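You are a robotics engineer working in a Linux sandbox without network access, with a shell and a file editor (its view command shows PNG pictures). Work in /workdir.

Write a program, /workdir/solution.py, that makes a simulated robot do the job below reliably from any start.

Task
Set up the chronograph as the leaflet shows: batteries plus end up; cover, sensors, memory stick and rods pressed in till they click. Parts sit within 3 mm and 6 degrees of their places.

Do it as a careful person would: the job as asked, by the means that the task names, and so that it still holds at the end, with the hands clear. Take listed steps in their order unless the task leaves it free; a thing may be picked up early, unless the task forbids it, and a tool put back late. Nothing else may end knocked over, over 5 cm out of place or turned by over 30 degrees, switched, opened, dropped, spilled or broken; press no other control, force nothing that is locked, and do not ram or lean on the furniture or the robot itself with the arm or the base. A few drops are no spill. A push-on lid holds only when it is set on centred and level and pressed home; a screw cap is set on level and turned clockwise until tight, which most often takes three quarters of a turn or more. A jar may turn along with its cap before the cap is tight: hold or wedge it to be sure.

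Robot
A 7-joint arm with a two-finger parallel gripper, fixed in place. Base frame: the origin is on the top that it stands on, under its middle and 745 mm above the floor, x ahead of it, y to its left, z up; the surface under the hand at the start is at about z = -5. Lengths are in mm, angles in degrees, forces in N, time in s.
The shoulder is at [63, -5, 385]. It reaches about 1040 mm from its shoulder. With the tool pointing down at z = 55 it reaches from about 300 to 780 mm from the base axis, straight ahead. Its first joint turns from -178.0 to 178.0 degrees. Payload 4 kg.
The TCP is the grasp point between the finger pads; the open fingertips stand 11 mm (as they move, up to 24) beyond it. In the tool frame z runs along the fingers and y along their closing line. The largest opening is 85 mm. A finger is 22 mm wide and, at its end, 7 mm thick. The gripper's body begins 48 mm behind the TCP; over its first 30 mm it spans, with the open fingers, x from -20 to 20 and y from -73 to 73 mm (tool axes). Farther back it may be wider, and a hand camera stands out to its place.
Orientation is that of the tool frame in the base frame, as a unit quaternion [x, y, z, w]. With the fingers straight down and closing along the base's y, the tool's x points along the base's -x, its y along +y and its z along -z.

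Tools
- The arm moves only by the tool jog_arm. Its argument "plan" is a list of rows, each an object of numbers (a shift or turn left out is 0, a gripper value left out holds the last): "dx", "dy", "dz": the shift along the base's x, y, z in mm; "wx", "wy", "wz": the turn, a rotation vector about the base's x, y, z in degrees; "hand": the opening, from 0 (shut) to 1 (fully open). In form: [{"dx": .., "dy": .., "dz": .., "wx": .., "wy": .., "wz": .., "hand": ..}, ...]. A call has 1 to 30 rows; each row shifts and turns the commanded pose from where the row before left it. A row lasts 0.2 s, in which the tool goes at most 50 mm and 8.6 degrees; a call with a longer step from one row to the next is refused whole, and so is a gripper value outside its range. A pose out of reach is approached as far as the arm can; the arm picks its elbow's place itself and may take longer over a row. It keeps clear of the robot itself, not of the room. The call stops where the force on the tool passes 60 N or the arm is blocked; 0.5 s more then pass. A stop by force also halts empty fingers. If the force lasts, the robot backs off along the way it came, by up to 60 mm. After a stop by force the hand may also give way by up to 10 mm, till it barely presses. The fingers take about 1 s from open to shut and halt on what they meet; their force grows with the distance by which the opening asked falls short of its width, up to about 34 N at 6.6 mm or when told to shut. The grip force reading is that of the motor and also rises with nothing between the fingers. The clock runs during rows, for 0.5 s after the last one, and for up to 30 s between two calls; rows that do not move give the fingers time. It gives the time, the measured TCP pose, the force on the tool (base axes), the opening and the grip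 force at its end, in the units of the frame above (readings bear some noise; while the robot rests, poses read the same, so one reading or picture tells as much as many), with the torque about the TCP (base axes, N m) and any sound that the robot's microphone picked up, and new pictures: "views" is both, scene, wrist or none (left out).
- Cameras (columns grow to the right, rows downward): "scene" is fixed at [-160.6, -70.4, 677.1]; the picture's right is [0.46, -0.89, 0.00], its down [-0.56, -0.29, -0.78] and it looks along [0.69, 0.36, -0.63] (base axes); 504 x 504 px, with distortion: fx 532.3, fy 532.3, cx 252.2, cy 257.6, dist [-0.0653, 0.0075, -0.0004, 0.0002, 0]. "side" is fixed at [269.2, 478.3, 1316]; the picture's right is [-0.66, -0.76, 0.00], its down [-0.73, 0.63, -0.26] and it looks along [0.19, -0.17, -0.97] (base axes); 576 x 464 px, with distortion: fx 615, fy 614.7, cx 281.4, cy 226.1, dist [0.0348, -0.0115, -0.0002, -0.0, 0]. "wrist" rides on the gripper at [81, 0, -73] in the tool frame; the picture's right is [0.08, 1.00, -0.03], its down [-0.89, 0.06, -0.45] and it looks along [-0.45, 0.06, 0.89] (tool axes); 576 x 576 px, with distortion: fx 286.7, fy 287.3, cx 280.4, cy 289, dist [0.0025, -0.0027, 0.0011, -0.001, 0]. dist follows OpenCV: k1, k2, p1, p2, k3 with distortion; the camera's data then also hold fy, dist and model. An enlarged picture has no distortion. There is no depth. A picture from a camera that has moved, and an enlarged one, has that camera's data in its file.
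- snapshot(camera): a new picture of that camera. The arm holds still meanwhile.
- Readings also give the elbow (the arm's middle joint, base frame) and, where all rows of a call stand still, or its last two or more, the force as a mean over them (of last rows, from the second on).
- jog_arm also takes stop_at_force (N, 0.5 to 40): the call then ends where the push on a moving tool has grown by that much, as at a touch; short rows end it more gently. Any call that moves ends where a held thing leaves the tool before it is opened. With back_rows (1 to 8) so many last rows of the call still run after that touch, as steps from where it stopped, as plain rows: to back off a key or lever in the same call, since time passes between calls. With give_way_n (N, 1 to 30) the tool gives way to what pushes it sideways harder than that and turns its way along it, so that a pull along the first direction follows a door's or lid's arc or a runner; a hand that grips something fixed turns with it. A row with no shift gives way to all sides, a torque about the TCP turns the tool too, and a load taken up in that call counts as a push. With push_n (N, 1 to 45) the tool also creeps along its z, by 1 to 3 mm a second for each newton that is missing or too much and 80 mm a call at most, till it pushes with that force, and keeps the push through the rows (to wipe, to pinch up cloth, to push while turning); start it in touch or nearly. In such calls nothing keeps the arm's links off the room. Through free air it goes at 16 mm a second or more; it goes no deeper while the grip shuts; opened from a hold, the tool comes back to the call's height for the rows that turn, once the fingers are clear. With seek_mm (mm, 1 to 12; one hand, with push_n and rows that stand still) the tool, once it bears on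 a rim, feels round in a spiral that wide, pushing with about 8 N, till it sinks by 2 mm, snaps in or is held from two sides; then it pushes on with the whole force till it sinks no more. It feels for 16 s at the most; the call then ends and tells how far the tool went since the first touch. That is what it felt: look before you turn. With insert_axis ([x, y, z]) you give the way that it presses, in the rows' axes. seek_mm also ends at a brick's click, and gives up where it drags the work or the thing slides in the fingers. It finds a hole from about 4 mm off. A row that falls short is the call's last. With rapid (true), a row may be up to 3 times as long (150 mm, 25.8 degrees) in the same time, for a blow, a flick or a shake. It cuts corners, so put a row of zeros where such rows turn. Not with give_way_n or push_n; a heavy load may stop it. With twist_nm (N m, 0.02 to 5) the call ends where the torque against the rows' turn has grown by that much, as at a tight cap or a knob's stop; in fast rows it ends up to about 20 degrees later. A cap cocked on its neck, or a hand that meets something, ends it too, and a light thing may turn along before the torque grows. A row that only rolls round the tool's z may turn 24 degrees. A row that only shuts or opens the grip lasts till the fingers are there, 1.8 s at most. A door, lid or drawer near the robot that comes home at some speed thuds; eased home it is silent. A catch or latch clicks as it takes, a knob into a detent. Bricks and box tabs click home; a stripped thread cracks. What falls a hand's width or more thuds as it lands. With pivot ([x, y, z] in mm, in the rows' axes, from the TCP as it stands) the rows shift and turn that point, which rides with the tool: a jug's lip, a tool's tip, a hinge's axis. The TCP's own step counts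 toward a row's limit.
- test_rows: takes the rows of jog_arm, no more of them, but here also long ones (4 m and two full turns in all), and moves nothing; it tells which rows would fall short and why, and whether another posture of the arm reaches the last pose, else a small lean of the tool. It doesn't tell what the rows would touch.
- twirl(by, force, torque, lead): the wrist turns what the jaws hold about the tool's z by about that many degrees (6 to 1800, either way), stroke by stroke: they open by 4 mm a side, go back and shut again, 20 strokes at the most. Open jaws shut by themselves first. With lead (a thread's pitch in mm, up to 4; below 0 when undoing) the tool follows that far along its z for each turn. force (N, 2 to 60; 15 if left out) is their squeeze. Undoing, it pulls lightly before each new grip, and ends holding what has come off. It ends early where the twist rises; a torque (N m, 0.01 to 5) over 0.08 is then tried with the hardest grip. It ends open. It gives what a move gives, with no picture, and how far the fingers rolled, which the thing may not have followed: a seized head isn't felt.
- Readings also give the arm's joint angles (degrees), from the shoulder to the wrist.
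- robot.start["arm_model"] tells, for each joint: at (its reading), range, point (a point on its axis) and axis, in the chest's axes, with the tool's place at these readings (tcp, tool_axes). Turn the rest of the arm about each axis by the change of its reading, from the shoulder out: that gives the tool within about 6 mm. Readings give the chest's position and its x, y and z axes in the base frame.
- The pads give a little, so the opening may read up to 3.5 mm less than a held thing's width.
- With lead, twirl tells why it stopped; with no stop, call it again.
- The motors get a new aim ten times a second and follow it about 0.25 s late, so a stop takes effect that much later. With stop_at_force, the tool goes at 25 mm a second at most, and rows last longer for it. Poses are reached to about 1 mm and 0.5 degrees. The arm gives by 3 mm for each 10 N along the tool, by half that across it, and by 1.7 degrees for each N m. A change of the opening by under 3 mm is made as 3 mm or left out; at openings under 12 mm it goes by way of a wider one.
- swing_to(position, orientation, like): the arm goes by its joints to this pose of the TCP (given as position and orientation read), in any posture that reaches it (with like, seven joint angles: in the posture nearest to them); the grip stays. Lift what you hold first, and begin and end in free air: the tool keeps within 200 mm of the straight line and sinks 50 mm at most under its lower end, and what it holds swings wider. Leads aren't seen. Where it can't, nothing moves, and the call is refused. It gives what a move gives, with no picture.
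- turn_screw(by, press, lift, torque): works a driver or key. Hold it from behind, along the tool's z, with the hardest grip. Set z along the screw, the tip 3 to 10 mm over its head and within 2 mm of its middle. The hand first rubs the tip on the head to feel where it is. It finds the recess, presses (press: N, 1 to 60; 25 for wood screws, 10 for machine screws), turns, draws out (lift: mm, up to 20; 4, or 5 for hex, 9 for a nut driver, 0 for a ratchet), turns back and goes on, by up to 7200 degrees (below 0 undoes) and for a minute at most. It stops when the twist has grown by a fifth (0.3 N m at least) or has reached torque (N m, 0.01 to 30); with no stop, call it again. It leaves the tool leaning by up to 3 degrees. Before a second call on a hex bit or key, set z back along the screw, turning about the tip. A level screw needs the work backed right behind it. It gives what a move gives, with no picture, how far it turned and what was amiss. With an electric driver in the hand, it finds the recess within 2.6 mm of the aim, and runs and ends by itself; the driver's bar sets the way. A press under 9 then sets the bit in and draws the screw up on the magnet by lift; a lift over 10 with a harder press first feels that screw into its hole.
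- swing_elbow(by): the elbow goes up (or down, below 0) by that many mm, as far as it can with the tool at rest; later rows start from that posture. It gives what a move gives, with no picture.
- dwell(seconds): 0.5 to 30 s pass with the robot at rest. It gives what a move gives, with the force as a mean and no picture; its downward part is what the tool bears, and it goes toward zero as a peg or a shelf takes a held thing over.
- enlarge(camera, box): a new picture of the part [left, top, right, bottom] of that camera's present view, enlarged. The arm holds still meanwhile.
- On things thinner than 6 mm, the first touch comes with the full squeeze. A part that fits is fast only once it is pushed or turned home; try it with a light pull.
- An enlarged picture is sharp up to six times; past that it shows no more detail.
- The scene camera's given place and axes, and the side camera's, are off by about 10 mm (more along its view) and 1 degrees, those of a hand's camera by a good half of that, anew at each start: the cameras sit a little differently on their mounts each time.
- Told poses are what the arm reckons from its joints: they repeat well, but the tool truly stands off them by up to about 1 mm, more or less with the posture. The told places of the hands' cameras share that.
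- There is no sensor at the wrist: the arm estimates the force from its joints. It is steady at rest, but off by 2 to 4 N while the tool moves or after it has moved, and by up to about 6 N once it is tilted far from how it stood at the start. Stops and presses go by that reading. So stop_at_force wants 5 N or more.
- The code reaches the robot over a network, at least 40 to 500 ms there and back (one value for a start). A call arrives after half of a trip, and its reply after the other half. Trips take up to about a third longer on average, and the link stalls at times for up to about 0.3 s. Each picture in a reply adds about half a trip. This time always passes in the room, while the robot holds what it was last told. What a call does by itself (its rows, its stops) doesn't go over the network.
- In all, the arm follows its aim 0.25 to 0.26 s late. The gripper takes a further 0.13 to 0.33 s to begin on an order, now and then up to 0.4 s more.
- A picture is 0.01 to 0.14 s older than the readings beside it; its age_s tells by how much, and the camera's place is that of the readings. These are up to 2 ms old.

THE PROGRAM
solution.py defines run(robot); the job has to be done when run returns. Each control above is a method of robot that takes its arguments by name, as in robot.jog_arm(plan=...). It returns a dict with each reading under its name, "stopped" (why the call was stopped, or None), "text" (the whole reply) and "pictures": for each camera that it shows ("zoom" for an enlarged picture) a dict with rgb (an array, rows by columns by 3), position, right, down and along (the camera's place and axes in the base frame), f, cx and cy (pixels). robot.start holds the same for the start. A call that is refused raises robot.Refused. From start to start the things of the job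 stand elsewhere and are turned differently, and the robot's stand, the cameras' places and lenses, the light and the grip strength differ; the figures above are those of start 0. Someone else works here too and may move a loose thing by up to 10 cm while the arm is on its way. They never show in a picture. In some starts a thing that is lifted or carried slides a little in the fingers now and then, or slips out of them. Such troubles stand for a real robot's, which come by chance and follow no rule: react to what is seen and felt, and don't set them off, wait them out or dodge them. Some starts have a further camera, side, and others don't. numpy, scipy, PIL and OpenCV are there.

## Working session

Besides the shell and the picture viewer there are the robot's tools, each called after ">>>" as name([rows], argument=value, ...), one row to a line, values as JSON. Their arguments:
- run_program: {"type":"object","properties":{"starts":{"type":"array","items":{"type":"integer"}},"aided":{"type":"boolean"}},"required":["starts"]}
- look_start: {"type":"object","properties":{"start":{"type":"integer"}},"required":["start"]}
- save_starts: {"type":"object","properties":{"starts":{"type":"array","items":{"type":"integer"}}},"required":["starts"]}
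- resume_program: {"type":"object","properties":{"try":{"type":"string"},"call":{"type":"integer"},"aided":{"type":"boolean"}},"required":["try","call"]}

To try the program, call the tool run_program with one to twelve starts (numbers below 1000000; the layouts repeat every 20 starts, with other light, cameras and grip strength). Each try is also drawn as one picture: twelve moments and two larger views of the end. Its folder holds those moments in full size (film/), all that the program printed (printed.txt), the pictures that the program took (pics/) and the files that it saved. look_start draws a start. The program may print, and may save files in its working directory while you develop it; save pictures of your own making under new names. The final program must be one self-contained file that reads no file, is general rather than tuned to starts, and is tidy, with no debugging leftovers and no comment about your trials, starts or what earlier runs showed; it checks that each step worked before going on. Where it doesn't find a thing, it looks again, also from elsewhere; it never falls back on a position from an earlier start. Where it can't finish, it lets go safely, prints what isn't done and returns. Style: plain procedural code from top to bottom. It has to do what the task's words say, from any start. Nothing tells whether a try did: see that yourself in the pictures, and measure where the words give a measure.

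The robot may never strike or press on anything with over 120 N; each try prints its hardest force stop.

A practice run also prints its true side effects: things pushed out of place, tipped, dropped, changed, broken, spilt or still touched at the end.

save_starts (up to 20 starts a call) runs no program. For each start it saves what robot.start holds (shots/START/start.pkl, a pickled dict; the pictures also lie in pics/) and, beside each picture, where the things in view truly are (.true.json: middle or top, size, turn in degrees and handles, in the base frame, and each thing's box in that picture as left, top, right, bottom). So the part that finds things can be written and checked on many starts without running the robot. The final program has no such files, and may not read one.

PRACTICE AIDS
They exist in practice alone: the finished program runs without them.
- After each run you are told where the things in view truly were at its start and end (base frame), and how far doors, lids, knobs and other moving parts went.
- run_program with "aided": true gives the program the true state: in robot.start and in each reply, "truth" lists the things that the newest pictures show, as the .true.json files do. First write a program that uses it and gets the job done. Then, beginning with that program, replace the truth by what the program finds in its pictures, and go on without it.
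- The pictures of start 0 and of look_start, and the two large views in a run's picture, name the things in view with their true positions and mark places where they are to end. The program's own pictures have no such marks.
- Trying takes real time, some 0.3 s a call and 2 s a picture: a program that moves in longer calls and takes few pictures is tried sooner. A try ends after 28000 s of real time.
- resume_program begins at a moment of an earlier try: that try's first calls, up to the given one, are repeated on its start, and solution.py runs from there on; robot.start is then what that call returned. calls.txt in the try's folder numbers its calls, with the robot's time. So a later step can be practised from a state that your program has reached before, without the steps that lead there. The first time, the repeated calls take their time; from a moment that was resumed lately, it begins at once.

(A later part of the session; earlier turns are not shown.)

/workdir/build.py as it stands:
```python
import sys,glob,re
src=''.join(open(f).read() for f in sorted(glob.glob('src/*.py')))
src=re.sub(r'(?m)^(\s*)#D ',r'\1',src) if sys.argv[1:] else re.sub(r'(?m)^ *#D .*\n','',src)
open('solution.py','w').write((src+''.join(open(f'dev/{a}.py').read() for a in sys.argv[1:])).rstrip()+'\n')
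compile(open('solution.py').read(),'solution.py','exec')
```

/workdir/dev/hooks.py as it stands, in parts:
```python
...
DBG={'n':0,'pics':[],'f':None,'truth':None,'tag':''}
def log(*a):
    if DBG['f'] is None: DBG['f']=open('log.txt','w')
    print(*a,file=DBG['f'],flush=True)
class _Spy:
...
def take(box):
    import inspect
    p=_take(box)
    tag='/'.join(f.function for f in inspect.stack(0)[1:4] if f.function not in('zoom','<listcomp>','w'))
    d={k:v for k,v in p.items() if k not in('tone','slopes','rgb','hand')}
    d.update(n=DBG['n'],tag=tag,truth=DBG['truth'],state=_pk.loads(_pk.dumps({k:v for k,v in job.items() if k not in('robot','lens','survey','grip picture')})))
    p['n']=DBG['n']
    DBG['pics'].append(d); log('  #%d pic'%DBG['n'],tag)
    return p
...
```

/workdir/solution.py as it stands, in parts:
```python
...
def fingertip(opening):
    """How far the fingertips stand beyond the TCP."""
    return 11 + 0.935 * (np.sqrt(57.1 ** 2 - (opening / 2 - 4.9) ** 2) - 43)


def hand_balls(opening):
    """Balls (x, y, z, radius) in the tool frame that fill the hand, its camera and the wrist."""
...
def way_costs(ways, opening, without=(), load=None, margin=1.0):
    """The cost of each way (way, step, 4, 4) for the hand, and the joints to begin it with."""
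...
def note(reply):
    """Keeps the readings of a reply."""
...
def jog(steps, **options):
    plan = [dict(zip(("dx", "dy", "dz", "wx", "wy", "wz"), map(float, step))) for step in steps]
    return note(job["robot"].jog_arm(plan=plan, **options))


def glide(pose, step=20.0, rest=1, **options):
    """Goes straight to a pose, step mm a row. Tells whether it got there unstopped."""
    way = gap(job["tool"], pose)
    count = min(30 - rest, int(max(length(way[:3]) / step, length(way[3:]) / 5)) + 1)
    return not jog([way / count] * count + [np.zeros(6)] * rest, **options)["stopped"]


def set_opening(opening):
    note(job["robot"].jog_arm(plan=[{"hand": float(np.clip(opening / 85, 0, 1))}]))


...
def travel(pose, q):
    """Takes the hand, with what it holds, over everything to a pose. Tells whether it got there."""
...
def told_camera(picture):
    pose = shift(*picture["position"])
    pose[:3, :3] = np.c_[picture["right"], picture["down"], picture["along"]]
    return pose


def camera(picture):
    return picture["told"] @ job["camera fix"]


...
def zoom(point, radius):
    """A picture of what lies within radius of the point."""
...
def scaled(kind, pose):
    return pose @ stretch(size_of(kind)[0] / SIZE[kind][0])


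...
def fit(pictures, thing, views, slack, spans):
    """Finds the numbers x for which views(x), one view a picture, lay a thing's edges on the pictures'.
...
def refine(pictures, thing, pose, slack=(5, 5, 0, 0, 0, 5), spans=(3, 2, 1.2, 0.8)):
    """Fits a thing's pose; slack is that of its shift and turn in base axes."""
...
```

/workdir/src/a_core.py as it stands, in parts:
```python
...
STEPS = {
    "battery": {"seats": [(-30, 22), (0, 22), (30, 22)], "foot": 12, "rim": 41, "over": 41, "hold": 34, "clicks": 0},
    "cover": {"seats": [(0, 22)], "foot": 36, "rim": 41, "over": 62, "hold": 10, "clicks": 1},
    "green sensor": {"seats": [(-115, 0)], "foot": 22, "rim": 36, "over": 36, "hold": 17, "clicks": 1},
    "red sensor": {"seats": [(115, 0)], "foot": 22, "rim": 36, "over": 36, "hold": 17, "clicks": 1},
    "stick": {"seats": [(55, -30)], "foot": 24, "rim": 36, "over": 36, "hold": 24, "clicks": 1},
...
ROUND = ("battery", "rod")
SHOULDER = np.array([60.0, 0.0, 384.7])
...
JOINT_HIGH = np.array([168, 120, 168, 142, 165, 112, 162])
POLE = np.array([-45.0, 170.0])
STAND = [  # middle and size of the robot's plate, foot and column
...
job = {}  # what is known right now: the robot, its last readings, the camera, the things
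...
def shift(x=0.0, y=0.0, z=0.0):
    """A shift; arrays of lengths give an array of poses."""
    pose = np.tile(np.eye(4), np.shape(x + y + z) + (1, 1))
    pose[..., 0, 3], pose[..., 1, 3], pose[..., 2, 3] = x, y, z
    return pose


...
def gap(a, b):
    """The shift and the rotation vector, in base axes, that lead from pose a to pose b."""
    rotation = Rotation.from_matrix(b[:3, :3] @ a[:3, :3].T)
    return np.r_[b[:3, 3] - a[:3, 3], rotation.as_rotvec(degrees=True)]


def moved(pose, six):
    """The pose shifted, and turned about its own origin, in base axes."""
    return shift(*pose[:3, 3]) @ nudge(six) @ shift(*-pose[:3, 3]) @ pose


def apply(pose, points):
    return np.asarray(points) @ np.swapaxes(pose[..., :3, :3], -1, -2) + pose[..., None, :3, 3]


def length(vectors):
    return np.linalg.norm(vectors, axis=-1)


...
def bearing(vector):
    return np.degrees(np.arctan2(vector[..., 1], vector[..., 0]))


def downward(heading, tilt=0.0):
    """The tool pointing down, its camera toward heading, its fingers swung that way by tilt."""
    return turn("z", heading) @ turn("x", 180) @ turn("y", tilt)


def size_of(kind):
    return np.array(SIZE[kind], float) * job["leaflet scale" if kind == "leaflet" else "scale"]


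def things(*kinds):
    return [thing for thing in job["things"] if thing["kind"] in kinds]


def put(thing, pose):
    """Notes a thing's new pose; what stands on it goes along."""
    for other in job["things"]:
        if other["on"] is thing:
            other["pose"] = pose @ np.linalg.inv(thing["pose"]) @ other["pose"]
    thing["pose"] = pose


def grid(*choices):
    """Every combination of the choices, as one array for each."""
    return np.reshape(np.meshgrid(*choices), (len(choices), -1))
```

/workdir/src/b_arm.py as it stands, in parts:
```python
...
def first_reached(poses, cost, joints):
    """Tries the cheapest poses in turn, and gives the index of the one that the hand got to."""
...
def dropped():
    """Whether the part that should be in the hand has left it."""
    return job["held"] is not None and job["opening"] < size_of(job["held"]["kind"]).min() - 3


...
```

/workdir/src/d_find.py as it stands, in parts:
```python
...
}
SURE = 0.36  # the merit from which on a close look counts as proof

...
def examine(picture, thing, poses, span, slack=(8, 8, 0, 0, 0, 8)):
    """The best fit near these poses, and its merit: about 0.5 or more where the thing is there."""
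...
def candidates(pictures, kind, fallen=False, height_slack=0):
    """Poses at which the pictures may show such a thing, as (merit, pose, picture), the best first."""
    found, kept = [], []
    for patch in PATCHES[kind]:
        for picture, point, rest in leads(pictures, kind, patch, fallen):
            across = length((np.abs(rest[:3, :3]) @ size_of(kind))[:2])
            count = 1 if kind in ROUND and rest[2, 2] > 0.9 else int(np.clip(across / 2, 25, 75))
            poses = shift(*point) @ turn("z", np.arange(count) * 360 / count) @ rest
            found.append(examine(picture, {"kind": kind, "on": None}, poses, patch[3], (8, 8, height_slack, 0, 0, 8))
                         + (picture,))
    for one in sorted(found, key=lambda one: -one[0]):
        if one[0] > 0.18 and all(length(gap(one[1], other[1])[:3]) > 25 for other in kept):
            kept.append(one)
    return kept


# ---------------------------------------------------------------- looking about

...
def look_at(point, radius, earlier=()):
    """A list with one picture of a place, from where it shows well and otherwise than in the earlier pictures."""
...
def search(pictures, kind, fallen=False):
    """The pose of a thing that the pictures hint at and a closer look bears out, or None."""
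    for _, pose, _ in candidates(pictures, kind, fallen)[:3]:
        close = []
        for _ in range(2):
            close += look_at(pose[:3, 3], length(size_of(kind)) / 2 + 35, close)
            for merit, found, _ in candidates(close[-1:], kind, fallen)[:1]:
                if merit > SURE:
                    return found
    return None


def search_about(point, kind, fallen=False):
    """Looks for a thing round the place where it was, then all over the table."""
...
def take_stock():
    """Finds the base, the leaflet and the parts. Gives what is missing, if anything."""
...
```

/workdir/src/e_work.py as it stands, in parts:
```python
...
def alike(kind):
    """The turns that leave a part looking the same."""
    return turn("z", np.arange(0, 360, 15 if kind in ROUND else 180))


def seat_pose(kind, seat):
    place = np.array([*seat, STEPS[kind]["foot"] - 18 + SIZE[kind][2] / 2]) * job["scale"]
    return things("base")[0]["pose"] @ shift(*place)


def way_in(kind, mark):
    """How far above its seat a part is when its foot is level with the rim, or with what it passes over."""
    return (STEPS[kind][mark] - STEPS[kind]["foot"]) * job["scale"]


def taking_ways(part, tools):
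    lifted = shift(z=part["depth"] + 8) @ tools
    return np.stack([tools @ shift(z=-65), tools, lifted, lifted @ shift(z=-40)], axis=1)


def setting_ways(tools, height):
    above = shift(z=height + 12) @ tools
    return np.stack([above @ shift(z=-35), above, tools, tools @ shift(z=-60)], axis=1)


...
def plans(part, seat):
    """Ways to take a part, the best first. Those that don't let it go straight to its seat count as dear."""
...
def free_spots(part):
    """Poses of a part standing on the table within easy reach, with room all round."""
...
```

```bash
cd /workdir && cat > src/f_job.py <<'E'
# ---------------------------------------------------------------- checking on things

def close_look(part, pose, span, slack=(8, 8, 0, 0, 0, 8)):
    """The merit and the pose of a part near a pose, in a picture from where the hand is."""
    top = 25 if part["kind"] == "rod" else 0
    point = apply(scaled(part["kind"], pose), [0, 0, top])[0]
    picture = zoom(point, length(size_of(part["kind"])) / 2 - top + span)
    merit, seen = examine(picture, part, [pose], span, slack)
    #D log('close_look', part['kind'], round(merit, 2), gap(pose, seen))
    return merit, seen


def find_again(thing, point=None):
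    """Looks for a thing that may have been moved, or have fallen near point. Tells whether it was found."""
    kind, pictures = thing["kind"], []
    #D log('!! find_again', kind)
    if thing["on"] and not find_again(thing["on"]):
        return False
    for _ in range(2):
        pictures += look_at(thing["pose"][:3, 3], length(size_of(kind)) / 2 + 35, pictures)
        for picture in pictures[-1:]:
            merit, pose = examine(picture, thing, [thing["pose"]], 5 if thing["on"] else 15)
            #D log('   merit', round(merit, 2), gap(thing['pose'], pose))
            if merit > SURE:
                put(thing, pose)
                return True
    known = job["things"]
    job["things"] = [other for other in known if other is not thing and other["on"] is not thing]
    pose = search_about(thing["pose"][:3, 3] if point is None else point, kind, fallen=kind in STEPS)
    job["things"] = known
    if pose is not None:
        put(thing, pose)
        thing.update(on=None, depth=0.0)
    return pose is not None


def check_in_hand(unsure=False):
    """Measures how the part lies in the fingers, in which it may have slid. Tells whether it shows there."""
    part, believed = job["held"], job["in hand"]
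    kind, size = part["kind"], size_of(part["kind"])
    picture = zoom((job["tool"] @ believed)[:3, 3], length(size) / 2 + 8)
    to_camera, down = np.linalg.inv(camera(picture)) @ job["tool"], -job["tool"][2, :3]

    def fit_from(guess, slack):
        def lie(x):
            return moved(guess, x[:6] + x[6] * np.r_[down, 0, 0, 0])

        x, share, count = fit([picture], part, lambda x: [to_camera @ scaled(kind, lie(x))], slack, (4, 3, 2, 1.2, 0.8))
        return share * min(1.0, count / 10), lie(x)

    share, seen = fit_from(believed, (0.7, 0.3, 0.7, 0.2, 0.7, 0.5, 4))
    if unsure or share < 0.6:
        guesses = [moved(believed, np.r_[sunk * down + [ahead, 0, 0], 0, tipped, 0])
                   for sunk, ahead, tipped in grid((-4, 2, 8, 14), (0, -6, 6), (0, -14, 14)).T]
        fits = [(share + 0.05, seen)] + [fit_from(guess, (4, 0.5, 4, 1, 10, 3, 0)) for guess in guesses]
        share, seen = max(fits, key=lambda one: one[0])
    corners = grid(*np.c_[-size, size] / 2).T
    change = length(apply(seen, corners) - apply(believed, corners)).max()
    #D log('in_hand', kind, round(share, 2), gap(believed, seen), round(change, 1))
    if share > 0.5 and (kind not in ROUND or change > 1.8):
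        job["in hand"] = seen
    return share > 0.5


def check_base(seat):
    """Measures the base anew from where the hand is, most finely at a seat. Tells whether it shows there."""
    base = things("base")[0]
    spot = apply(scaled("base", base["pose"]), [*seat, 18])[0]
    pictures = [zoom(base["pose"][:3, 3], 170), zoom(spot, 60)]
    pose, share = refine(pictures, base, base["pose"], (3, 3, 0, 0, 0, 1))
    #D log('base', round(share, 2), gap(base['pose'], pose))
    if share > 0.55:
        put(base, refine(pictures[1:], base, pose, (0.5, 0.5, 0, 0, 0, 0), (1, 0.6))[0])
    return share > 0.55


# ---------------------------------------------------------------- taking a part

def creep(pose, way, distances):
    """Nears a pose from the given side in ever shorter steps. Tells whether nothing was in the way."""
    for distance in distances:
        goal = shift(*distance * np.asarray(way)) @ pose
        step = 5 if length(gap(job["tool"], goal)[:3]) > 20 else 2
        if not glide(goal, step, rest=2, stop_at_force=12):
            return False
    return True


def grasp(part, plan, tool):
    """Goes down to a part, grips it and lifts it. Tells whether it is in the hand."""
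    if creep(tool, -tool[:3, 2], (22, 6, 0)):
        #D log('creep err', gap(tool, job['tool']))
        set_opening(0)
        if -3.5 < job["opening"] - plan["width"] < (9 if plan["rough"] else 2):
            x, _, z = (np.linalg.inv(job["tool"]) @ tool)[:3, 3]
            job["held"], job["in hand"] = part, shift(x, 0, z) @ plan["in hand"]
            glide(shift(z=part["depth"] + 8) @ job["tool"], 5, stop_at_force=35)
            glide(job["tool"] @ shift(z=-40), 10)
            return True
    #D log('!! grasp failed', job['opening'], plan['width'])
    set_opening(plan["opening"])
    glide(tool @ shift(z=-65), 10)
    return False


def fetch(part, seat):
    """Takes a part up, in a grip that suits its seat. Tells whether that worked."""
    for attempt in range(5):
        options = plans(part, seat)
        #D log('== fetch', part['kind'], seat, [round(p['cost'], 1) for p in options[:3]])
        for plan in options[attempt // 2:][:5] or options:
            set_opening(plan["opening"])
            if travel(plan["tool"] @ shift(z=-65), plan["joints"]):
                merit, pose = close_look(part, part["pose"], 7)
                tool = pose @ np.linalg.inv(part["pose"]) @ plan["tool"]
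                if merit > FAIR:
                    put(part, pose)
                    cost, _ = way_costs(taking_ways(part, tool[None]), hand_balls(job["opening"]), [part], margin=-1)
                    if np.isfinite(cost[0]) and grasp(part, plan, tool):
                        return True
                break
        if not find_again(part):
            return False
    return False


# ---------------------------------------------------------------- setting a part down

def carry_over(goals, height):
    """Carries the held part to above the handiest of some poses; gives that one's index, or None."""
    ways = setting_ways(goals @ np.linalg.inv(job["in hand"]), height)
    for margin in (0.8, -1.5):
        cost, joints = way_costs(ways, hand_balls(job["opening"] + 9), [job["held"]], margin)
        index = first_reached(ways[:, 0], cost, joints)
        if index is not None and not dropped():
            return index
    return None


def lower(tool):
    """Lowers the hand toward a pose, and a little past it, till it touches. Gives how far above it that was."""
    glide(shift(z=-8) @ tool, 1.5, rest=0, stop_at_force=7)
    #D log('touch', gap(tool, job['tool']))
    return job["tool"][2, 3] - tool[2, 3]


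def ease_off(idle):
    """Rises till the hand hardly presses; idle is the force that it read in free air."""
    for _ in range(4):
        push = job["force"][2] - idle[2]
        if push > 4:
            glide(shift(z=push / STIFFNESS) @ job["tool"], 4)


def let_go():
    """Opens the fingers a little and backs away from the part."""
    part = job["held"]
    part.update(pose=job["tool"] @ job["in hand"], on=None, depth=0.0)
    set_opening(job["opening"] + 9)
    job["held"] = None
    glide(job["tool"] @ shift(z=-60), 10)


def insert(part, goal):
    """Brings the held part down into its seat, feeling for it if need be. Tells whether it went in."""
    kind, tool = part["kind"], goal @ np.linalg.inv(job["in hand"])
    rim, over = way_in(kind, "rim"), way_in(kind, "over")
    if creep(tool, (0, 0, 1), (over + 12, over + 6, over + 2)) and not dropped():
        #D log('creep err', gap(shift(z=over + 2) @ tool, job['tool']), 'rim', round(rim, 1))
        idle = job["force"]
        high = lower(tool)
        if min(rim - 3, 7) < high < rim + 7 and not dropped():
            jog([np.zeros(6)] * 5, push_n=12, seek_mm=3, insert_axis=[0, 0, -1])
            high = job["tool"][2, 3] - tool[2, 3]
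            #D log('seek', gap(tool, job['tool']))
        if high < 7 and not dropped():
            if STEPS[kind]["clicks"]:
                jog([np.zeros(6)] * 6, push_n=15, insert_axis=[0, 0, -1])
                #D log('push', gap(tool, job['tool']))
            ease_off(idle)
            return True
        ease_off(idle)
    #D log('!! insert failed')
    glide(shift(z=over + 12) @ tool, 4)
    glide(job["tool"] @ shift(z=-35), 10)
    return False


def set_in(part, seat):
    """Carries the held part to its seat, sets it in and lets go. Tells whether that worked."""
    kind, base = part["kind"], things("base")[0]
    for attempt in range(4):
        index = carry_over(seat_pose(kind, seat) @ alike(kind), way_in(kind, "over"))
        if index is None:
            return False
        if not check_base(seat):
            if not find_again(base):
                return False
            continue
        check_in_hand(unsure=attempt > 0)
        goal = seat_pose(kind, seat) @ alike(kind)[index]
        if insert(part, goal):
            let_go()
            part.update(pose=goal, on=base, depth=way_in(kind, "over"))
            return True
    return False


def put_aside(part):
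    """Stands the held part on a free spot of the table and lets go. Tells whether that worked."""
    spots = free_spots(part)
    #D log('!! put_aside', len(spots))
    index = carry_over(spots, 0) if len(spots) else None
    if index is None:
        return False
    check_in_hand()
    tool = spots[index] @ np.linalg.inv(job["in hand"])
    creep(tool, (0, 0, 1), (12,))
    idle = job["force"]
    lower(tool)
    ease_off(idle)
    let_go()
    part["pose"] = spots[index]
    return True


def press_home(part):
    """Presses on a part's top with the shut fingers, harder and harder, till it clicks. Tells whether it did."""
    top = apply(part["pose"], [0, 0, size_of(part["kind"])[2] / 2])[0]
    heading, tilt = grid(bearing(job["tool"][:, 0]) + np.arange(0, 360, 30), (0, 12, -12, 24, -24))
    tools = shift(*top) @ downward(heading, tilt) @ shift(9 * np.sign(tilt), 0, -fingertip(0))
    ways = np.stack([shift(z=35) @ tools, shift(z=2) @ tools], axis=1)
    cost, joints = way_costs(ways, hand_balls(0), [part])
    set_opening(0)
    index = first_reached(ways[:, 0], cost + abs(tilt) / 6, joints)
    #D log('press_home', part['kind'], index is not None and tilt[index])
    if index is None:
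        return False
    clicks, sunk = job["clicks"], np.zeros(6)
    creep(tools[index], (0, 0, 1), (14, 9))
    idle = job["force"]
    if lower(tools[index]) > -4:
        for force in range(12, 52, 6):
            push = job["force"] - idle
            step = np.r_[push[:2] / 2, push[2] - force, 0, 0, 0].clip(-6, 6) / STIFFNESS
            jog([step / 2] * 2 + [np.zeros(6)] * 2)
            sunk += step
            if job["clicks"] > clicks:
                break
        #D log('pressed', gap(tools[index], job['tool']), job['force'] - idle, job['clicks'] > clicks)
        jog([-sunk / 5] * 5)
    glide(shift(z=50) @ tools[index], 10)
    return job["clicks"] > clicks


# ---------------------------------------------------------------- the job

def mounted():
    return [part for part in things(*STEPS) if part["on"] is things("base")[0]]


def all_clicked():
    return job["clicks"] >= sum(STEPS[part["kind"]]["clicks"] for part in mounted())


def sits_right(part):
    """Whether a picture shows the part in its seat."""
    pictures = []
    for _ in range(3):
        merit, pose = close_look(part, part["pose"], 3, (0.5, 0.5, 4, 0, 0, 3))
        off = gap(part["pose"], pose)
        if merit > FAIR and length(off[:3]) < 3 and length(off[3:]) < 6:
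            return True
        pictures += look_at(part["pose"][:3, 3], 100, pictures)
    return False


def mount(kind, seat):
    """Takes a loose part of that kind to a seat and makes it fast there. Tells whether that worked."""
    loose = [part for part in things(kind) if part["on"] is not things("base")[0]]
    part = max(loose, key=lambda part: abs(length(part["pose"][:2, 3] - SHOULDER[:2]) - 450))
    for _ in range(5):
        if not fetch(part, seat):
            return False
        if not dropped():
            check_in_hand()
        if set_in(part, seat):
            for _ in range(2):
                if not all_clicked():
                    press_home(part)
            #D ok = sits_right(part); log('SEATED' if ok and all_clicked() else '!! NOT SEATED', kind, ok, all_clicked()); job['clicks'] = sum(STEPS[p['kind']]['clicks'] for p in mounted()); return True
            return all_clicked() and sits_right(part)
        if not dropped() and not put_aside(part) and not dropped():
            return False
        if dropped():
            #D log('!! dropped')
            job["held"] = None
            if not find_again(part, np.r_[job["tool"][:2, 3], job["table"]]):
                return False
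    return False


def begin(robot):
    job.clear()
    job.update({"robot": robot, "lens": robot.start["pictures"]["wrist"], "camera fix": np.eye(4),
                "scale": 1.0, "leaflet scale": 1.0, "table": -5.0, "things": [], "ground": [np.zeros(2)],
                "area": None, "held": None, "clicks": 0})
    note(robot.start)
    job["mount"] = np.linalg.inv(job["tool"]) @ told_camera(job["lens"])
    glide(shift(z=90) @ job["tool"], 40)


def run(robot):
    begin(robot)
    missing = take_stock()
    #D log('STOCK', missing, job['scale'], job['table'], gap(np.eye(4), job['camera fix'])); [log('  ', t['kind'], t['pose'][:3, 3], round(bearing(t['pose'][:, 0]))) for t in job['things']]
    if missing:
        print(f"Nothing is done: the {missing} was not found.")
        return
    todo = [(kind, seat) for kind, step in STEPS.items()
            for seat in sorted(step["seats"], key=lambda seat: length(seat_pose(kind, seat)[:3, 3] - SHOULDER))]
    while todo and mount(*todo[0]):
        todo.pop(0)
    if job["held"]:
        put_aside(job["held"])
    look_at(things("base")[0]["pose"][:3, 3], 200)
    print("Not done: " + ", ".join(kind for kind, _ in todo) if todo else "The chronograph is set up.")
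E
python3 - <<'E'
s=open('src/a_core.py').read()
s=s.replace("POLE = np.array","STIFFNESS = 2.6  # of the arm along the tool, N per mm; twice that across it\nPOLE = np.array")
open('src/a_core.py','w').write(s)
s=open('src/d_find.py').read()
s=s.replace("SURE = 0.36  # the merit from which on a close look counts as proof","SURE = 0.36  # the merit from which on a close look proves a find\nFAIR = 0.25  # the merit that bears out a thing where it is expected")
s=s.replace('''    for _, pose, _ in candidates(pictures, kind, fallen)[:3]:
''','''    #D log('search', kind, [(round(m, 2), p[:3, 3].round()) for m, p, _ in candidates(pictures, kind, fallen)[:4]]) if DBG.get('slow') else 0
    for _, pose, _ in candidates(pictures, kind, fallen)[:3]:
''')
s=s.replace('''    return kept


# ---------------------------------------------------------------- looking about''','''    #D log('candidates', kind, len(pictures), [(round(m, 2), p[:3, 3].round().tolist()) for m, p, _ in kept[:4]])
    return kept


# ---------------------------------------------------------------- looking about''')
s=s.replace('''    #D log('search', kind, [(round(m, 2), p[:3, 3].round()) for m, p, _ in candidates(pictures, kind, fallen)[:4]]) if DBG.get('slow') else 0
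''','')
open('src/d_find.py','w').write(s)
s=open('src/e_work.py').read().rstrip()+'\n\n\n'
open('src/e_work.py','w').write(s)
s=open('dev/hooks.py').read()
s=s.replace("('robot','lens','survey','grip picture')","('robot','lens','slopes','slopes of')")
s=s.replace("print(*a,file=DBG['f'],flush=True)","print(_re.sub(r'np.float\\d+\\((.*?)\\)',r'\\1',' '.join(map(str,a))),file=DBG['f'],flush=True)")
open('dev/hooks.py','w').write(s)
E
python3 build.py hooks && python3 -m pyflakes solution.py 2>&1 | head
```

```text
python3.13: No module named pyflakes
```

>>> run_program(starts=[20,21], aided=true)

```text
start 20: the program ran to its end; ended at 1059 s after 533 calls; force stops 1, the hardest at 73 N; side effects: none; picture: runs/011_start20/film.png
truly, at the start (base frame, mm): chronograph base middle [267.0, 292.0, 14.0], turned 176.0 degrees; battery middle [706.0, 165.0, 19.0], turned 74.0 degrees; battery middle [349.0, 391.0, 19.0], turned -4.0 degrees; battery middle [608.0, 463.0, 19.0], turned 88.0 degrees; light screen middle [466.0, 222.0, 1.0], turned -15.0 degrees; light screen middle [540.0, 292.0, 1.0], turned 18.0 degrees; green sensor middle [551.0, 439.0, 9.0], turned -145.0 degrees; red sensor middle [656.0, 488.0, 9.0], turned -161.0 degrees; battery cover middle [323.0, 121.0, 10.0], turned -31.0 degrees; memory stick middle [708.0, 261.0, 28.0], turned -170.0 degrees; screen rod middle [656.0, 247.0, 69.0], turned -86.0 degrees; screen rod middle [643.0, 299.0, 69.0], turned 61.0 degrees; screen rod middle [630.0, 351.0, 69.0], turned 41.0 degrees; screen rod middle [617.0, 402.0, 69.0], turned 86.0 degrees; keeper bar middle [-27.0, 438.0, 0.0], turned 15.0 degrees; yellow paddle middle [6.0, 355.0, -1.0], turned 3.0 degrees
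truly, at the end (base frame, mm): chronograph base middle [267.0, 292.0, 14.0], turned 177.0 degrees; battery middle [265.0, 271.0, 31.0], turned 55.0 degrees; battery middle [295.0, 269.0, 31.0], turned -67.0 degrees; battery middle [236.0, 272.0, 31.0], turned -167.0 degrees; light screen middle [466.0, 222.0, 1.0], turned -15.0 degrees; light screen middle [540.0, 292.0, 1.0], turned 18.0 degrees; green sensor middle [378.0, 286.0, 31.0], turned 177.0 degrees; red sensor middle [156.0, 298.0, 31.0], turned -4.0 degrees; battery cover middle [266.0, 271.0, 45.0], turned -3.0 degrees; memory stick middle [215.0, 324.0, 40.0], turned 177.0 degrees; screen rod middle [655.0, 247.0, 69.0], turned -86.0 degrees; screen rod middle [376.0, 249.0, 77.0], turned 24.0 degrees; screen rod middle [158.0, 335.0, 77.0], turned 39.0 degrees; screen rod middle [154.0, 261.0, 77.0], turned 82.0 degrees; chronograph leaflet middle [382.0, 567.0, 124.0], turned 4.0 degrees; reducer ring middle [73.0, 301.0, 4.0], turned -123.0 degrees
truly, parts that move: blind slat turns from -2 (shut) to 82 (open) degrees: 0 at the start, 0 to 0 on the way, 0 at the end
Not done: rod, screen, screen

start 21: the program ran to its end; ended at 234 s after 130 calls; force stops 0; side effects: none; picture: runs/011_start21/film.png
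truly, at the start (base frame, mm): chronograph base middle [285.0, 271.0, 10.0], turned -7.0 degrees; battery middle [596.0, -50.0, 15.0], turned 135.0 degrees; battery middle [533.0, 240.0, 15.0], turned -144.0 degrees; battery middle [519.0, 194.0, 15.0], turned -136.0 degrees; light screen middle [456.0, 355.0, -3.0], turned 95.0 degrees; light screen middle [598.0, 236.0, -3.0], turned -170.0 degrees; green sensor middle [847.0, 316.0, 5.0], turned -68.0 degrees; red sensor middle [677.0, 353.0, 5.0], turned -108.0 degrees; battery cover middle [392.0, 109.0, 5.0], turned 39.0 degrees; memory stick middle [755.0, 132.0, 25.0], turned -177.0 degrees; screen rod middle [700.0, 129.0, 66.0], turned 144.0 degrees; screen rod middle [697.0, 183.0, 66.0], turned 113.0 degrees; screen rod middle [694.0, 237.0, 66.0], turned -61.0 degrees; screen rod middle [690.0, 291.0, 66.0], turned 50.0 degrees; chronograph leaflet middle [417.0, 514.0, 116.0], turned -2.0 degrees; reducer ring middle [91.0, 302.0, -1.0], turned -76.0 degrees
truly, at the end (base frame, mm): chronograph base middle [285.0, 271.0, 10.0], turned -7.0 degrees; battery middle [596.0, -50.0, 15.0], turned 135.0 degrees; battery middle [533.0, 240.0, 15.0], turned -144.0 degrees; battery middle [519.0, 194.0, 15.0], turned -136.0 degrees; light screen middle [456.0, 355.0, -3.0], turned 95.0 degrees; light screen middle [598.0, 236.0, -3.0], turned -170.0 degrees; green sensor middle [847.0, 316.0, 5.0], turned -68.0 degrees; red sensor middle [677.0, 353.0, 5.0], turned -108.0 degrees; battery cover middle [392.0, 109.0, 5.0], turned 39.0 degrees; memory stick middle [755.0, 132.0, 25.0], turned -177.0 degrees; screen rod middle [700.0, 129.0, 66.0], turned 144.0 degrees; screen rod middle [697.0, 183.0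, 66.0], turned 113.0 degrees; screen rod middle [694.0, 237.0, 66.0], turned -61.0 degrees; screen rod middle [690.0, 291.0, 66.0], turned 50.0 degrees; reducer ring middle [91.0, 302.0, -1.0], turned -76.0 degrees; yellow paddle middle [35.0, 319.0, -4.0], turned -3.0 degrees
Nothing is done: the red sensor was not found.
```

```bash
cd /workdir && grep -v "^  #" runs/011_start21/log.txt | cut -c1-200; grep -v "^  #" runs/011_start20/log.txt | grep -v "creep err"| cut -c1-170 | sed 's/\.0\([],]\)/\1/g'
```

```text
candidates base 18 [(0.58, [288.0, 275.0, -7.0])]
candidates leaflet 18 [(0.32, [421.0, 518.0, 115.0]), (0.29, [499.0, 650.0, 123.0])]
candidates leaflet 18 [(0.4, [414.0, 520.0, 105.0]), (0.18, [402.0, 657.0, 112.0])]
candidates green sensor 18 [(0.62, [848.0, 315.0, 3.0]), (0.22, [-138.0, 232.0, 3.0])]
candidates green sensor 0 []
candidates green sensor 0 []
candidates green sensor 1 []
candidates green sensor 1 []
   REFUSED swing_to it found no way there; nothing moved [ 71.98  19.46 -45.    79.87   1.18  94.52 -56.34] [-75.52 336.67 464.73]
candidates green sensor 12 []
   REFUSED swing_to it found no way there; nothing moved [ 30.3    9.88   0.    35.99 -37.09 136.18  80.94] [215.83 241.9  740.  ]
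candidates green sensor 9 [(0.35, [368.0, 88.0, 3.0]), (0.33, [419.0, 130.0, 3.0]), (0.32, [-121.0, 427.0, 3.0]), (0.26, [-275.0, 436.0, 3.0])]
candidates green sensor 1 [(0.31, [368.0, 87.0, 3.0])]
candidates green sensor 1 [(0.28, [366.0, 88.0, 3.0])]
candidates green sensor 1 [(0.31, [419.0, 129.0, 3.0])]
candidates green sensor 1 [(0.4, [420.0, 129.0, 3.0])]
candidates red sensor 9 [(0.18, [101.0, 193.0, 3.0])]
candidates red sensor 1 []
candidates red sensor 1 []
candidates red sensor 15 []
   REFUSED swing_to it found no way there; nothing moved [ 30.3    9.88   0.    35.99 -37.09 136.18  80.94] [215.83 241.9  740.  ]
candidates red sensor 9 [(0.33, [104.0, 190.0, 3.0]), (0.23, [-32.0, 214.0, 3.0]), (0.21, [94.0, 304.0, 3.0])]
candidates red sensor 1 []
candidates red sensor 1 []
candidates red sensor 1 []
candidates red sensor 1 []
candidates red sensor 1 []
   REFUSED swing_to it found no way there; nothing moved [ 88.59  16.5    0.   115.55   0.    47.96  31.41] [ 67.71 352.88 268.13]
candidates red sensor 1 []
STOCK red sensor 0.9807434945363519 -11.70553127305375 [-1.   -3.21 -0.08 -0.16 -0.43 -0.31]
   base [286.37 271.24   5.95] -7
   leaflet [415.09 514.06 112.47] -2
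   green sensor [420.01 128.72   3.01] 39
real 163 cpu 29
candidates base 18 [(0.59, [267, 283, 5]), (0.51, [262, 316, 7])]
candidates leaflet 18 [(0.39, [374, 561, 132])]
candidates leaflet 18 [(0.39, [376, 574, 118])]
candidates green sensor 18 [(0.51, [551, 440, 9])]
candidates green sensor 1 [(0.39, [551, 439, 9])]
candidates red sensor 18 [(0.54, [655, 488, 9]), (0.2, [-49, 194, 9])]
candidates red sensor 1 [(0.52, [656, 488, 9])]
candidates block 18 [(0.45, [662, 331, 6])]
candidates block 1 [(0.29, [663, 332, 6]), (0.21, [650, 383, 6])]
candidates block 1 [(0.25, [663, 331, 6])]
candidates block 15 [(0.38, [663, 332, 6]), (0.2, [53, 205, 6]), (0.19, [649, 383, 6])]
candidates block 1 [(0.23, [663, 331, 6]), (0.19, [650, 383, 6])]
candidates block 1 [(0.26, [663, 332, 6])]
   REFUSED swing_to it found no way there; nothing moved [ 88.78  24.18   0.   109.35   0.36  61.46   1.  ] [ 67.49 320.14 253.05]
candidates block 1 []
candidates block 1 []
candidates block 1 [(0.4, [663, 331, 6]), (0.22, [676, 280, 6]), (0.2, [650, 383, 6])]
candidates screen 15 [(0.5, [539, 293, 2]), (0.4, [468, 222, 2]), (0.36, [368, 492, 2]), (0.27, [589, 531, 2])]
candidates screen 1 [(0.62, [467, 222, 2]), (0.62, [540, 292, 2])]
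candidates screen 15 [(0.5, [539, 293, 2]), (0.38, [467, 222, 2]), (0.36, [368, 492, 2]), (0.27, [589, 531, 2])]
candidates screen 1 [(0.62, [540, 292, 2]), (0.61, [467, 222, 2])]
candidates cover 15 [(0.7, [324, 121, 10]), (0.39, [-142, 267, 10]), (0.29, [547, -135, 10]), (0.25, [-285, 393, 10])]
candidates cover 1 [(0.65, [324, 121, 10])]
candidates battery 15 [(0.42, [349, 391, 19]), (0.37, [709, 167, 19]), (0.34, [608, 463, 19])]
candidates battery 1 [(0.48, [349, 390, 19])]
candidates battery 15 [(0.37, [709, 167, 19]), (0.34, [608, 463, 19])]
candidates battery 1 [(0.46, [707, 165, 19])]
candidates battery 15 [(0.34, [608, 463, 19])]
candidates battery 1 [(0.52, [609, 463, 19])]
STOCK None 0.9660856258525151 -5.119102740758704 [ 0.69 -4.86  9.3   0.    0.42  0.15]
   base [266.8  291.67  12.27] 177
   leaflet [377.28 568.05 123.32] 4
   green sensor [551.24 439.     9.37] 35
   red sensor [656.43 488.1    9.37] -160
   block [663.31 331.24   6.47] 14
   stick [708.65 260.52  28.69] 14
   rod [657.14 247.46  69.27] 14
   rod [644.09 298.96  69.27] 14
   rod [631.03 350.47  69.27] 14
   rod [617.97 401.97  69.27] 14
   screen [466.63 221.89   1.64] -15
   screen [539.87 292.12   1.64] -162
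   cover [323.52 120.57   9.86] 149
   battery [348.62 390.07  19.03] 0
   battery [706.66 165.05  19.03] 0
   battery [608.72 462.9   19.03] 0
== fetch battery (30, 22) [1.7, 1.7, 1.8]
close_look battery 0.0 [-0.17 -0.68 -0.    0.    0.    0.  ]
!! find_again battery
   merit 0.0 [-0.11 -0.49 -0.    0.    0.   -0.01]
   merit 0.52 [-0.11 -0.05  0.    0.    0.   -0.  ]
== fetch battery (30, 22) [1.7, 1.7, 1.8]
close_look battery 0.0 [ 0.1  -0.38 -0.    0.    0.    0.  ]
!! find_again battery
   merit 0.0 [-0.45 -0.58 -0.    0.    0.   -0.01]
   merit 0.51 [-0.01 -0.01  0.    0.    0.   -0.  ]
== fetch battery (30, 22) [1.7, 1.7, 1.8]
close_look battery 0.0 [ 0.13 -0.82  0.    0.    0.    0.  ]
!! find_again battery
   merit 0.0 [-0.1  -0.38 -0.    0.    0.   -0.01]
   merit 0.51 [ 0.2  -0.11 -0.    0.    0.   -0.  ]
== fetch battery (30, 22) [1.7, 1.7, 1.8]
close_look battery 0.0 [-0.08 -0.68 -0.    0.    0.   -0.  ]
!! find_again battery
   merit 0.0 [-0.31 -0.39 -0.    0.    0.   -0.  ]
   merit 0.53 [-0.08  0.16  0.    0.    0.   -0.  ]
== fetch battery (30, 22) [1.7, 1.7, 1.8]
close_look battery 0.4 [-1.   -0.19 -0.    0.    0.    0.  ]
in_hand battery 0.77 [-0.76  0.28 -0.9  -0.03 -0.7  -0.  ] 1.5
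base 0.96 [ 0.04 -0.22  0.    0.    0.   -0.05]
in_hand battery 0.81 [-0.78  0.18 -1.02 -0.01 -0.38 -0.  ] 1.4
touch [ 0.37  0.29 -0.19  0.31 -0.09  0.12]
close_look battery 0.46 [-0.71 -0.72 -0.57  0.    0.   -0.  ]
SEATED battery True True
== fetch battery (0, 22) [2, 2, 2]
close_look battery 0.41 [-0.8  -0.12 -0.    0.    0.    0.  ]
in_hand battery 0.85 [-0.65 -0.02  0.16  0.04 -0.19  0.  ] 0.8
base 0.95 [-0.22  0.2   0.    0.    0.   -0.01]
in_hand battery 0.87 [-0.22  0.11 -0.06  0.01 -0.27  0.  ] 0.4
touch [-0.48 -0.04 -0.09  0.11 -0.   -0.03]
close_look battery 0.45 [-0.99 -0.28 -0.4   0.    0.   -0.  ]
SEATED battery True True
== fetch battery (-30, 22) [2, 2, 2]
close_look battery 0.51 [ 0.32 -0.23 -0.    0.    0.    0.  ]
in_hand battery 0.81 [ 0.25  0.28 -1.16 -0.    0.3   0.  ] 1.3
base 0.94 [0.46 0.22 0.   0.   0.   0.01]
in_hand battery 0.94 [ 0.09  0.09 -0.35 -0.01  0.12  0.  ] 0.4
touch [ 0.93  0.03 27.71 -0.24 -0.34 -0.03]
seek [ 0.23  0.83 -0.29 -0.78  0.6   0.08]
close_look battery 0.43 [-0.04 -0.52 -0.05  0.    0.   -0.  ]
SEATED battery True True
== fetch cover (0, 22) [2.1, 2.3, 3.6]
close_look cover 0.69 [-0.49  0.04 -0.    0.    0.   -0.08]
in_hand cover 0.94 [-0.81  0.26  0.73  0.04 -0.15  0.04] 1.2
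base 0.93 [-0.11 -0.29  0.    0.    0.    0.03]
in_hand cover 0.92 [-0.08  0.04  0.15  0.02 -0.11 -0.01] 0.3
touch [ 0.9  -0.02  4.04 -0.05  0.03 -0.09]
seek [ 1.2  -0.52  0.64  0.31  0.7  -0.33]
push [ 1.3  -0.22  0.34  0.19  0.48 -0.33]
press_home cover 0.0
touch [ 0.01  0.87  0.8  -0.23  0.01 -0.  ]
pressed [-0.19  0.97 -0.9  -0.   -0.11  0.11] [-1.1 -2.8 32.5] True
close_look cover 0.46 [ 1.35 -0.35 -4.05  0.    0.   -0.2 ]
close_look cover 0.3 [1.56 0.12 0.15 0.   0.   0.04]
SEATED cover True True
== fetch green sensor (-115, 0) [1.8, 1.8, 2.8]
close_look green sensor 0.55 [-0.17 -0.15  0.    0.    0.    0.04]
in_hand green sensor 0.88 [-0.81  0.08  0.7  -0.01 -0.61  0.06] 1.3
base 0.84 [ 1.51 -0.24  0.    0.    0.   -0.07]
in_hand green sensor 0.9 [-0.11  0.18  0.01  0.01 -0.51  0.01] 0.3
touch [-0.89  0.07  1.43  0.15 -0.03  0.27]
push [-0.79  0.17  0.23  0.16  0.31  0.27]
close_look green sensor 0.57 [ 0.08 -0.15  0.85  0.    0.    0.35]
SEATED green sensor True True
== fetch red sensor (115, 0) [2.9, 3.5, 4.4]
close_look red sensor 0.0 [-3.25 -5.4   0.    0.    0.   -1.37]
!! find_again red sensor
   merit 0.0 [ 9.34 -4.72  0.    0.    0.   10.53]
   merit 0.0 [-1.9   9.28  0.    0.    0.   -5.79]
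candidates red sensor 2 [(0.54, [644, 552, 9])]
candidates red sensor 1 [(0.5, [644, 553, 9])]
== fetch red sensor (115, 0) [8.9, 8.9, 8.9]
close_look red sensor 0.5 [-0.07 -0.4   0.    0.    0.   -0.23]
in_hand red sensor 0.77 [-1.7  -0.22  1.91 -2.28  0.56  5.42] 4.2
base 0.96 [0.24 0.47 0.   0.   0.   0.02]
in_hand red sensor 0.8 [ 0.45 -0.08 -0.4  -0.06  0.1   0.21] 0.7
touch [-0.04 -0.15 11.63  0.42  0.04  0.19]
seek [-1.64 -3.15  8.43  0.47 -0.93 -3.71]
!! insert failed
base 0.95 [-1.7   0.07  0.    0.    0.    0.12]
in_hand red sensor 0.88 [ 0.36 -0.02 -0.38 -0.06  0.13  0.24] 0.6
touch [-0.28  0.06 11.66  0.12 -0.06  0.08]
seek [-1.08 -4.24 12.36  0.4  -0.52  0.64]
!! insert failed
base 0.91 [ 0.1  -0.27  0.    0.    0.    0.12]
in_hand red sensor 0.88 [ 0.28  0.01 -0.35 -0.06  0.18  0.24] 0.6
touch [-0.55 -0.28 12.15  0.04 -0.12 -0.05]
seek [ 1.25 -3.88  6.75  0.54  0.29 -5.16]
push [ 1.15 -3.78  6.35  0.32  0.17 -5.14]
press_home red sensor 0.0
touch [-0.3   0.65  8.8   0.14  0.08  0.03]
pressed [-0.5  -0.65  1.5   0.28  0.16  0.03] [0.2 1.9 2.1] True
close_look red sensor 0.5 [ 0.19  0.21  0.81  0.    0.   -0.07]
SEATED red sensor True True
== fetch stick (55, -30) [2.8, 4.3]
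close_look stick 0.44 [-0.43 -0.34  0.    0.    0.   -4.13]
in_hand stick 0.81 [-0.41 -0.    0.31  0.   -0.19 -0.  ] 0.6
base 0.94 [-0.28  0.34  0.    0.    0.    0.1 ]
in_hand stick 0.81 [-0.   0.   0.1  0.  -0.  -0. ] 0.1
touch [-0.29  0.08 10.19 -0.1   0.19 -0.25]
seek [-0.89  0.78  0.09 -0.46 -0.14  0.21]
push [-0.69  0.78 -0.71 -0.57 -0.03  0.33]
close_look stick 0.66 [-0.03  0.26  0.13  0.    0.   -0.11]
SEATED stick True True
== fetch rod (115, 38) [2, 2, 2]
close_look rod 0.35 [-1.36 -1.31 -0.    0.    0.   -0.  ]
in_hand rod 0.71 [ 0.13  0.01  0.63  0.16  0.08 -0.  ] 0.7
base 0.81 [ 0.21 -0.01  0.    0.    0.    0.09]
in_hand rod 0.69 [-0.05 -0.07  0.87  0.11  0.16 -0.  ] 0.9
touch [-0.28 -0.02  1.57 -0.09 -0.07  0.03]
push [-0.18  0.18  1.37 -0.25 -0.04  0.12]
press_home rod 0.0
touch [ 0.22  1.2   0.99 -0.09 -0.07  0.  ]
pressed [ 0.52  1.6  -0.41  0.16 -0.03  0.  ] [-3.3 -3.5 34.2] True
close_look rod 0.33 [-0.28 -1.08 -0.13  0.    0.    0.  ]
SEATED rod True True
== fetch rod (115, -38) [1.7, 1.8, 1.8]
close_look rod 0.33 [-1.56 -1.56  0.    0.    0.   -0.  ]
in_hand rod 0.7 [ 0.32  0.15  0.9   0.09  0.47 -0.  ] 1.3
base 0.88 [-0.03  0.1   0.    0.    0.   -0.04]
in_hand rod 0.72 [ 0.44  0.06  0.93  0.08  0.61 -0.  ] 1.6
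touch [ 0.06 -0.82  1.47  0.09  0.07  0.07]
push [ 0.36 -0.42  1.37  0.09  0.07  0.07]
press_home rod 0.0
touch [ 0.03  0.87  1.29  0.48 -0.08  0.  ]
pressed [ 0.63  0.77 -0.41  0.32 -0.05  0.09] [-4.  -6.5 35.8] True
close_look rod 0.42 [-0.1  -0.5   0.41  0.    0.   -0.  ]
SEATED rod True True
== fetch rod (-115, 38) [1.7, 1.7, 1.7]
close_look rod 0.28 [-1.74 -1.75 -0.    0.    0.   -0.  ]
in_hand rod 0.71 [ 0.18  0.26  0.47 -0.03  0.27  0.  ] 0.8
base 0.83 [ 0.34  0.26  0.    0.    0.   -0.18]
in_hand rod 0.83 [ 0.27  0.35 -0.83  0.06  0.71 -0.  ] 1.5
touch [-0.16  0.22  1.17 -0.08  0.21 -0.35]
push [ 0.24  0.52  0.97 -0.16  0.43 -0.35]
press_home rod 0.0
touch [ 0.94  1.22  1.29  0.19 -0.17 -0.11]
pressed [ 1.74  2.92 -0.31  0.42 -0.46  0.04] [-3.  -0.6 25.8] True
close_look rod 0.28 [-0.72 -0.82 -0.14  0.    0.    0.  ]
SEATED rod True True
== fetch rod (-115, -38) [1.7, 1.7, 1.7]
close_look rod 0.22 [-2.41 -0.77  0.    0.    0.    0.  ]
!! find_again rod
!! find_again block
   merit 0.56 [-0.85  0.07 -0.    0.    0.   -0.39]
   merit 0.3 [-1.86  0.1  -0.    0.    0.    0.  ]
   merit 0.23 [-0.79 -0.29  0.    0.    0.    0.  ]
candidates rod 2 [(0.18, [634, 289, 24])]
candidates rod 1 [(0.25, [587, 253, 24])]
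candidates rod 1 [(0.32, [584, 193, 1]), (0.3, [611, 173, 1]), (0.19, [723, 207, 24])]
   REFUSED swing_to it found no way there; nothing moved [ 30.34   9.92   0.    35.99 -36.99 136.35  81.16] [215.68 241.18 739.55]
candidates rod 9 [(0.38, [-416, 402, 1]), (0.36, [-165, 78, 1]), (0.36, [-241, 65, 1]), (0.33, [-303, 64, 1])]
candidates rod 1 [(0.25, [-399, 509, 1]), (0.23, [-361, 391, 1])]
candidates rod 1 [(0.26, [-398, 509, 1]), (0.22, [-355, 390, 1]), (0.19, [-441, 547, 1])]
candidates rod 0 []
candidates rod 0 []
candidates rod 0 []
candidates rod 0 []
   REFUSED swing_to it found no way there; nothing moved [  67.46   23.07  -65.     77.33    9.07   82.91 -129.11] [-155.91  380.39  490.11]
candidates rod 12 [(0.32, [573, -713, 1]), (0.29, [28, 256, 1]), (0.29, [722, 318, 24]), (0.28, [729, 250, 24])]
candidates rod 0 []
candidates rod 0 []
candidates rod 1 [(0.21, [143, 296, 1])]
candidates rod 1 [(0.22, [121, 351, 1]), (0.18, [179, 283, 35])]
candidates rod 1 [(0.24, [573, 335, 24]), (0.2, [720, 205, 24]), (0.19, [655, 245, 89])]
candidates rod 1 [(0.25, [724, 212, 24])]
real 840 cpu 97
```

```bash
cd /workdir && grep -n -E "stopped|heard" runs/011_start20/log.txt | grep -v "touch" | cut -c1-260; grep -n -A14 "fetch red sensor (115, 0) \[8" runs/011_start20/log.txt | cut -c1-180;  grep -E "pic (close_look/fetch|close_look/sits|check_in)" runs/011_start20/log.txt | awk '{printf "%s:%s ",$1,substr($3,10,6)}'
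```

```text
332:  #223 464s jog_a d=[-0.2, -0.4, -2.3] -> [265.1, 271.0, 82.7] F [-0.3, -3.5, 33.8] w 0.0 heard: snap
369:  #248 503s jog_a push_n=15 d=[0.0, 0.0, 0.0] -> [378.4, 284.5, 56.5] F [-1.3, -1.4, 12.2] w 34.8 heard: snap
480:  #325 664s jog_a d=[-0.1, -0.4, -2.3] -> [155.4, 297.0, 70.6] F [1.1, 1.1, 3.7] w 9.9 heard: snap stops so far: 1, the hardest at 73 N stopped in row 4: the force on the tool passed its limit at 73 N (the readings are from after the stop)
571:  #390 782s jog_a d=[-0.0, 0.2, -2.3] -> [154.3, 262.3, 171.1] F [-0.9, -3.9, 34.6] w 0.0 heard: snap stops so far: 1, the hardest at 73 N
622:  #427 846s jog_a d=[0.0, -0.4, -2.3] -> [158.4, 334.9, 171.1] F [-2.0, -8.6, 37.7] w 0.0 heard: snap stops so far: 1, the hardest at 73 N
672:  #463 907s jog_a d=[0.3, 0.0, -2.3] -> [377.6, 251.3, 171.2] F [-1.9, -2.2, 28.3] w 0.0 heard: snap stops so far: 1, the hardest at 73 N
399:== fetch red sensor (115, 0) [8.9, 8.9, 8.9]
400-  #268 541s jog_a d=[0, 0, 0] -> [629.3, 437.2, 256.3] F [2.0, 0.4, -1.8] w 53.6
401-  #269 542s jog_a d=[0, 0, 0] -> [629.3, 437.2, 256.3] F [1.8, 0.4, -1.8] w 44.7
402-  #270 548s swing -> [633.7, 533.1, 99.6] F [2.5, 0.4, 0.3] w 44.7 q [ 40  75  -1  33  -6  58 -25]
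403-  #271 pic close_look/fetch
404-close_look red sensor 0.5 [-0.07 -0.4   0.    0.    0.   -0.23]
405-  #272 551s jog_a stop_at_force=12 d=[4.7, 10.5, -42.3] -> [638.4, 543.2, 56.7] F [3.2, -0.4, -0.4] w 44.7
406-  #273 554s jog_a stop_at_force=12 d=[2.6, 3.9, -14.4] -> [640.7, 547.8, 42.3] F [2.4, -0.5, 0.6] w 44.7
407-  #274 555s jog_a stop_at_force=12 d=[1.0, 0.7, -5.8] -> [641.8, 548.8, 36.8] F [0.0, 0.5, 1.2] w 44.7
408-creep err [ 0.1   0.27  0.26  0.05 -0.01 -0.29]
409-  #275 557s jog_a d=[0, 0, 0] -> [641.8, 548.9, 37.0] F [-0.1, 0.7, 1.4] w 36.4
410-  #276 558s jog_a stop_at_force=35 d=[0.0, 0.0, 8.0] -> [641.5, 548.5, 44.9] F [0.5, -0.7, -1.9] w 36.4
411-  #277 560s jog_a d=[-4.9, -9.6, 38.5] -> [636.7, 539.4, 83.4] F [0.8, 1.6, -0.5] w 36.4
412-  #278 pic check_in_hand/mount
413-in_hand red sensor 0.77 [-1.7  -0.22  1.91 -2.28  0.56  5.42] 4.2
#94:k/fetc #101:k/fetc #108:k/fetc #115:k/fetc #123:k/fetc #130:hand/m #135:hand/s #142:k/sits #147:k/fetc #154:hand/m #160:hand/s #167:k/sits #170:k/fetc #177:hand/m #181:hand/s #189:k/sits #192:k/fetc #199:hand/m #203:hand/s #226:k/sits #229:k/sits #232:k/fetc #239:hand/m #243:hand/s #252:k/sits #257:k/fetc #271:k/fetc #278:hand/m #284:hand/s #295:hand/s #306:hand/s #328:k/sits #333:k/fetc #340:hand/m #345:hand/s #355:k/sits #359:k/fetc #366:hand/m #371:hand/s #393:k/sits #396:k/fetc #403:hand/m #407:hand/s #430:k/sits #433:k/fetc #440:hand/m #444:hand/s #466:k/sits #469:k/fetc 
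```

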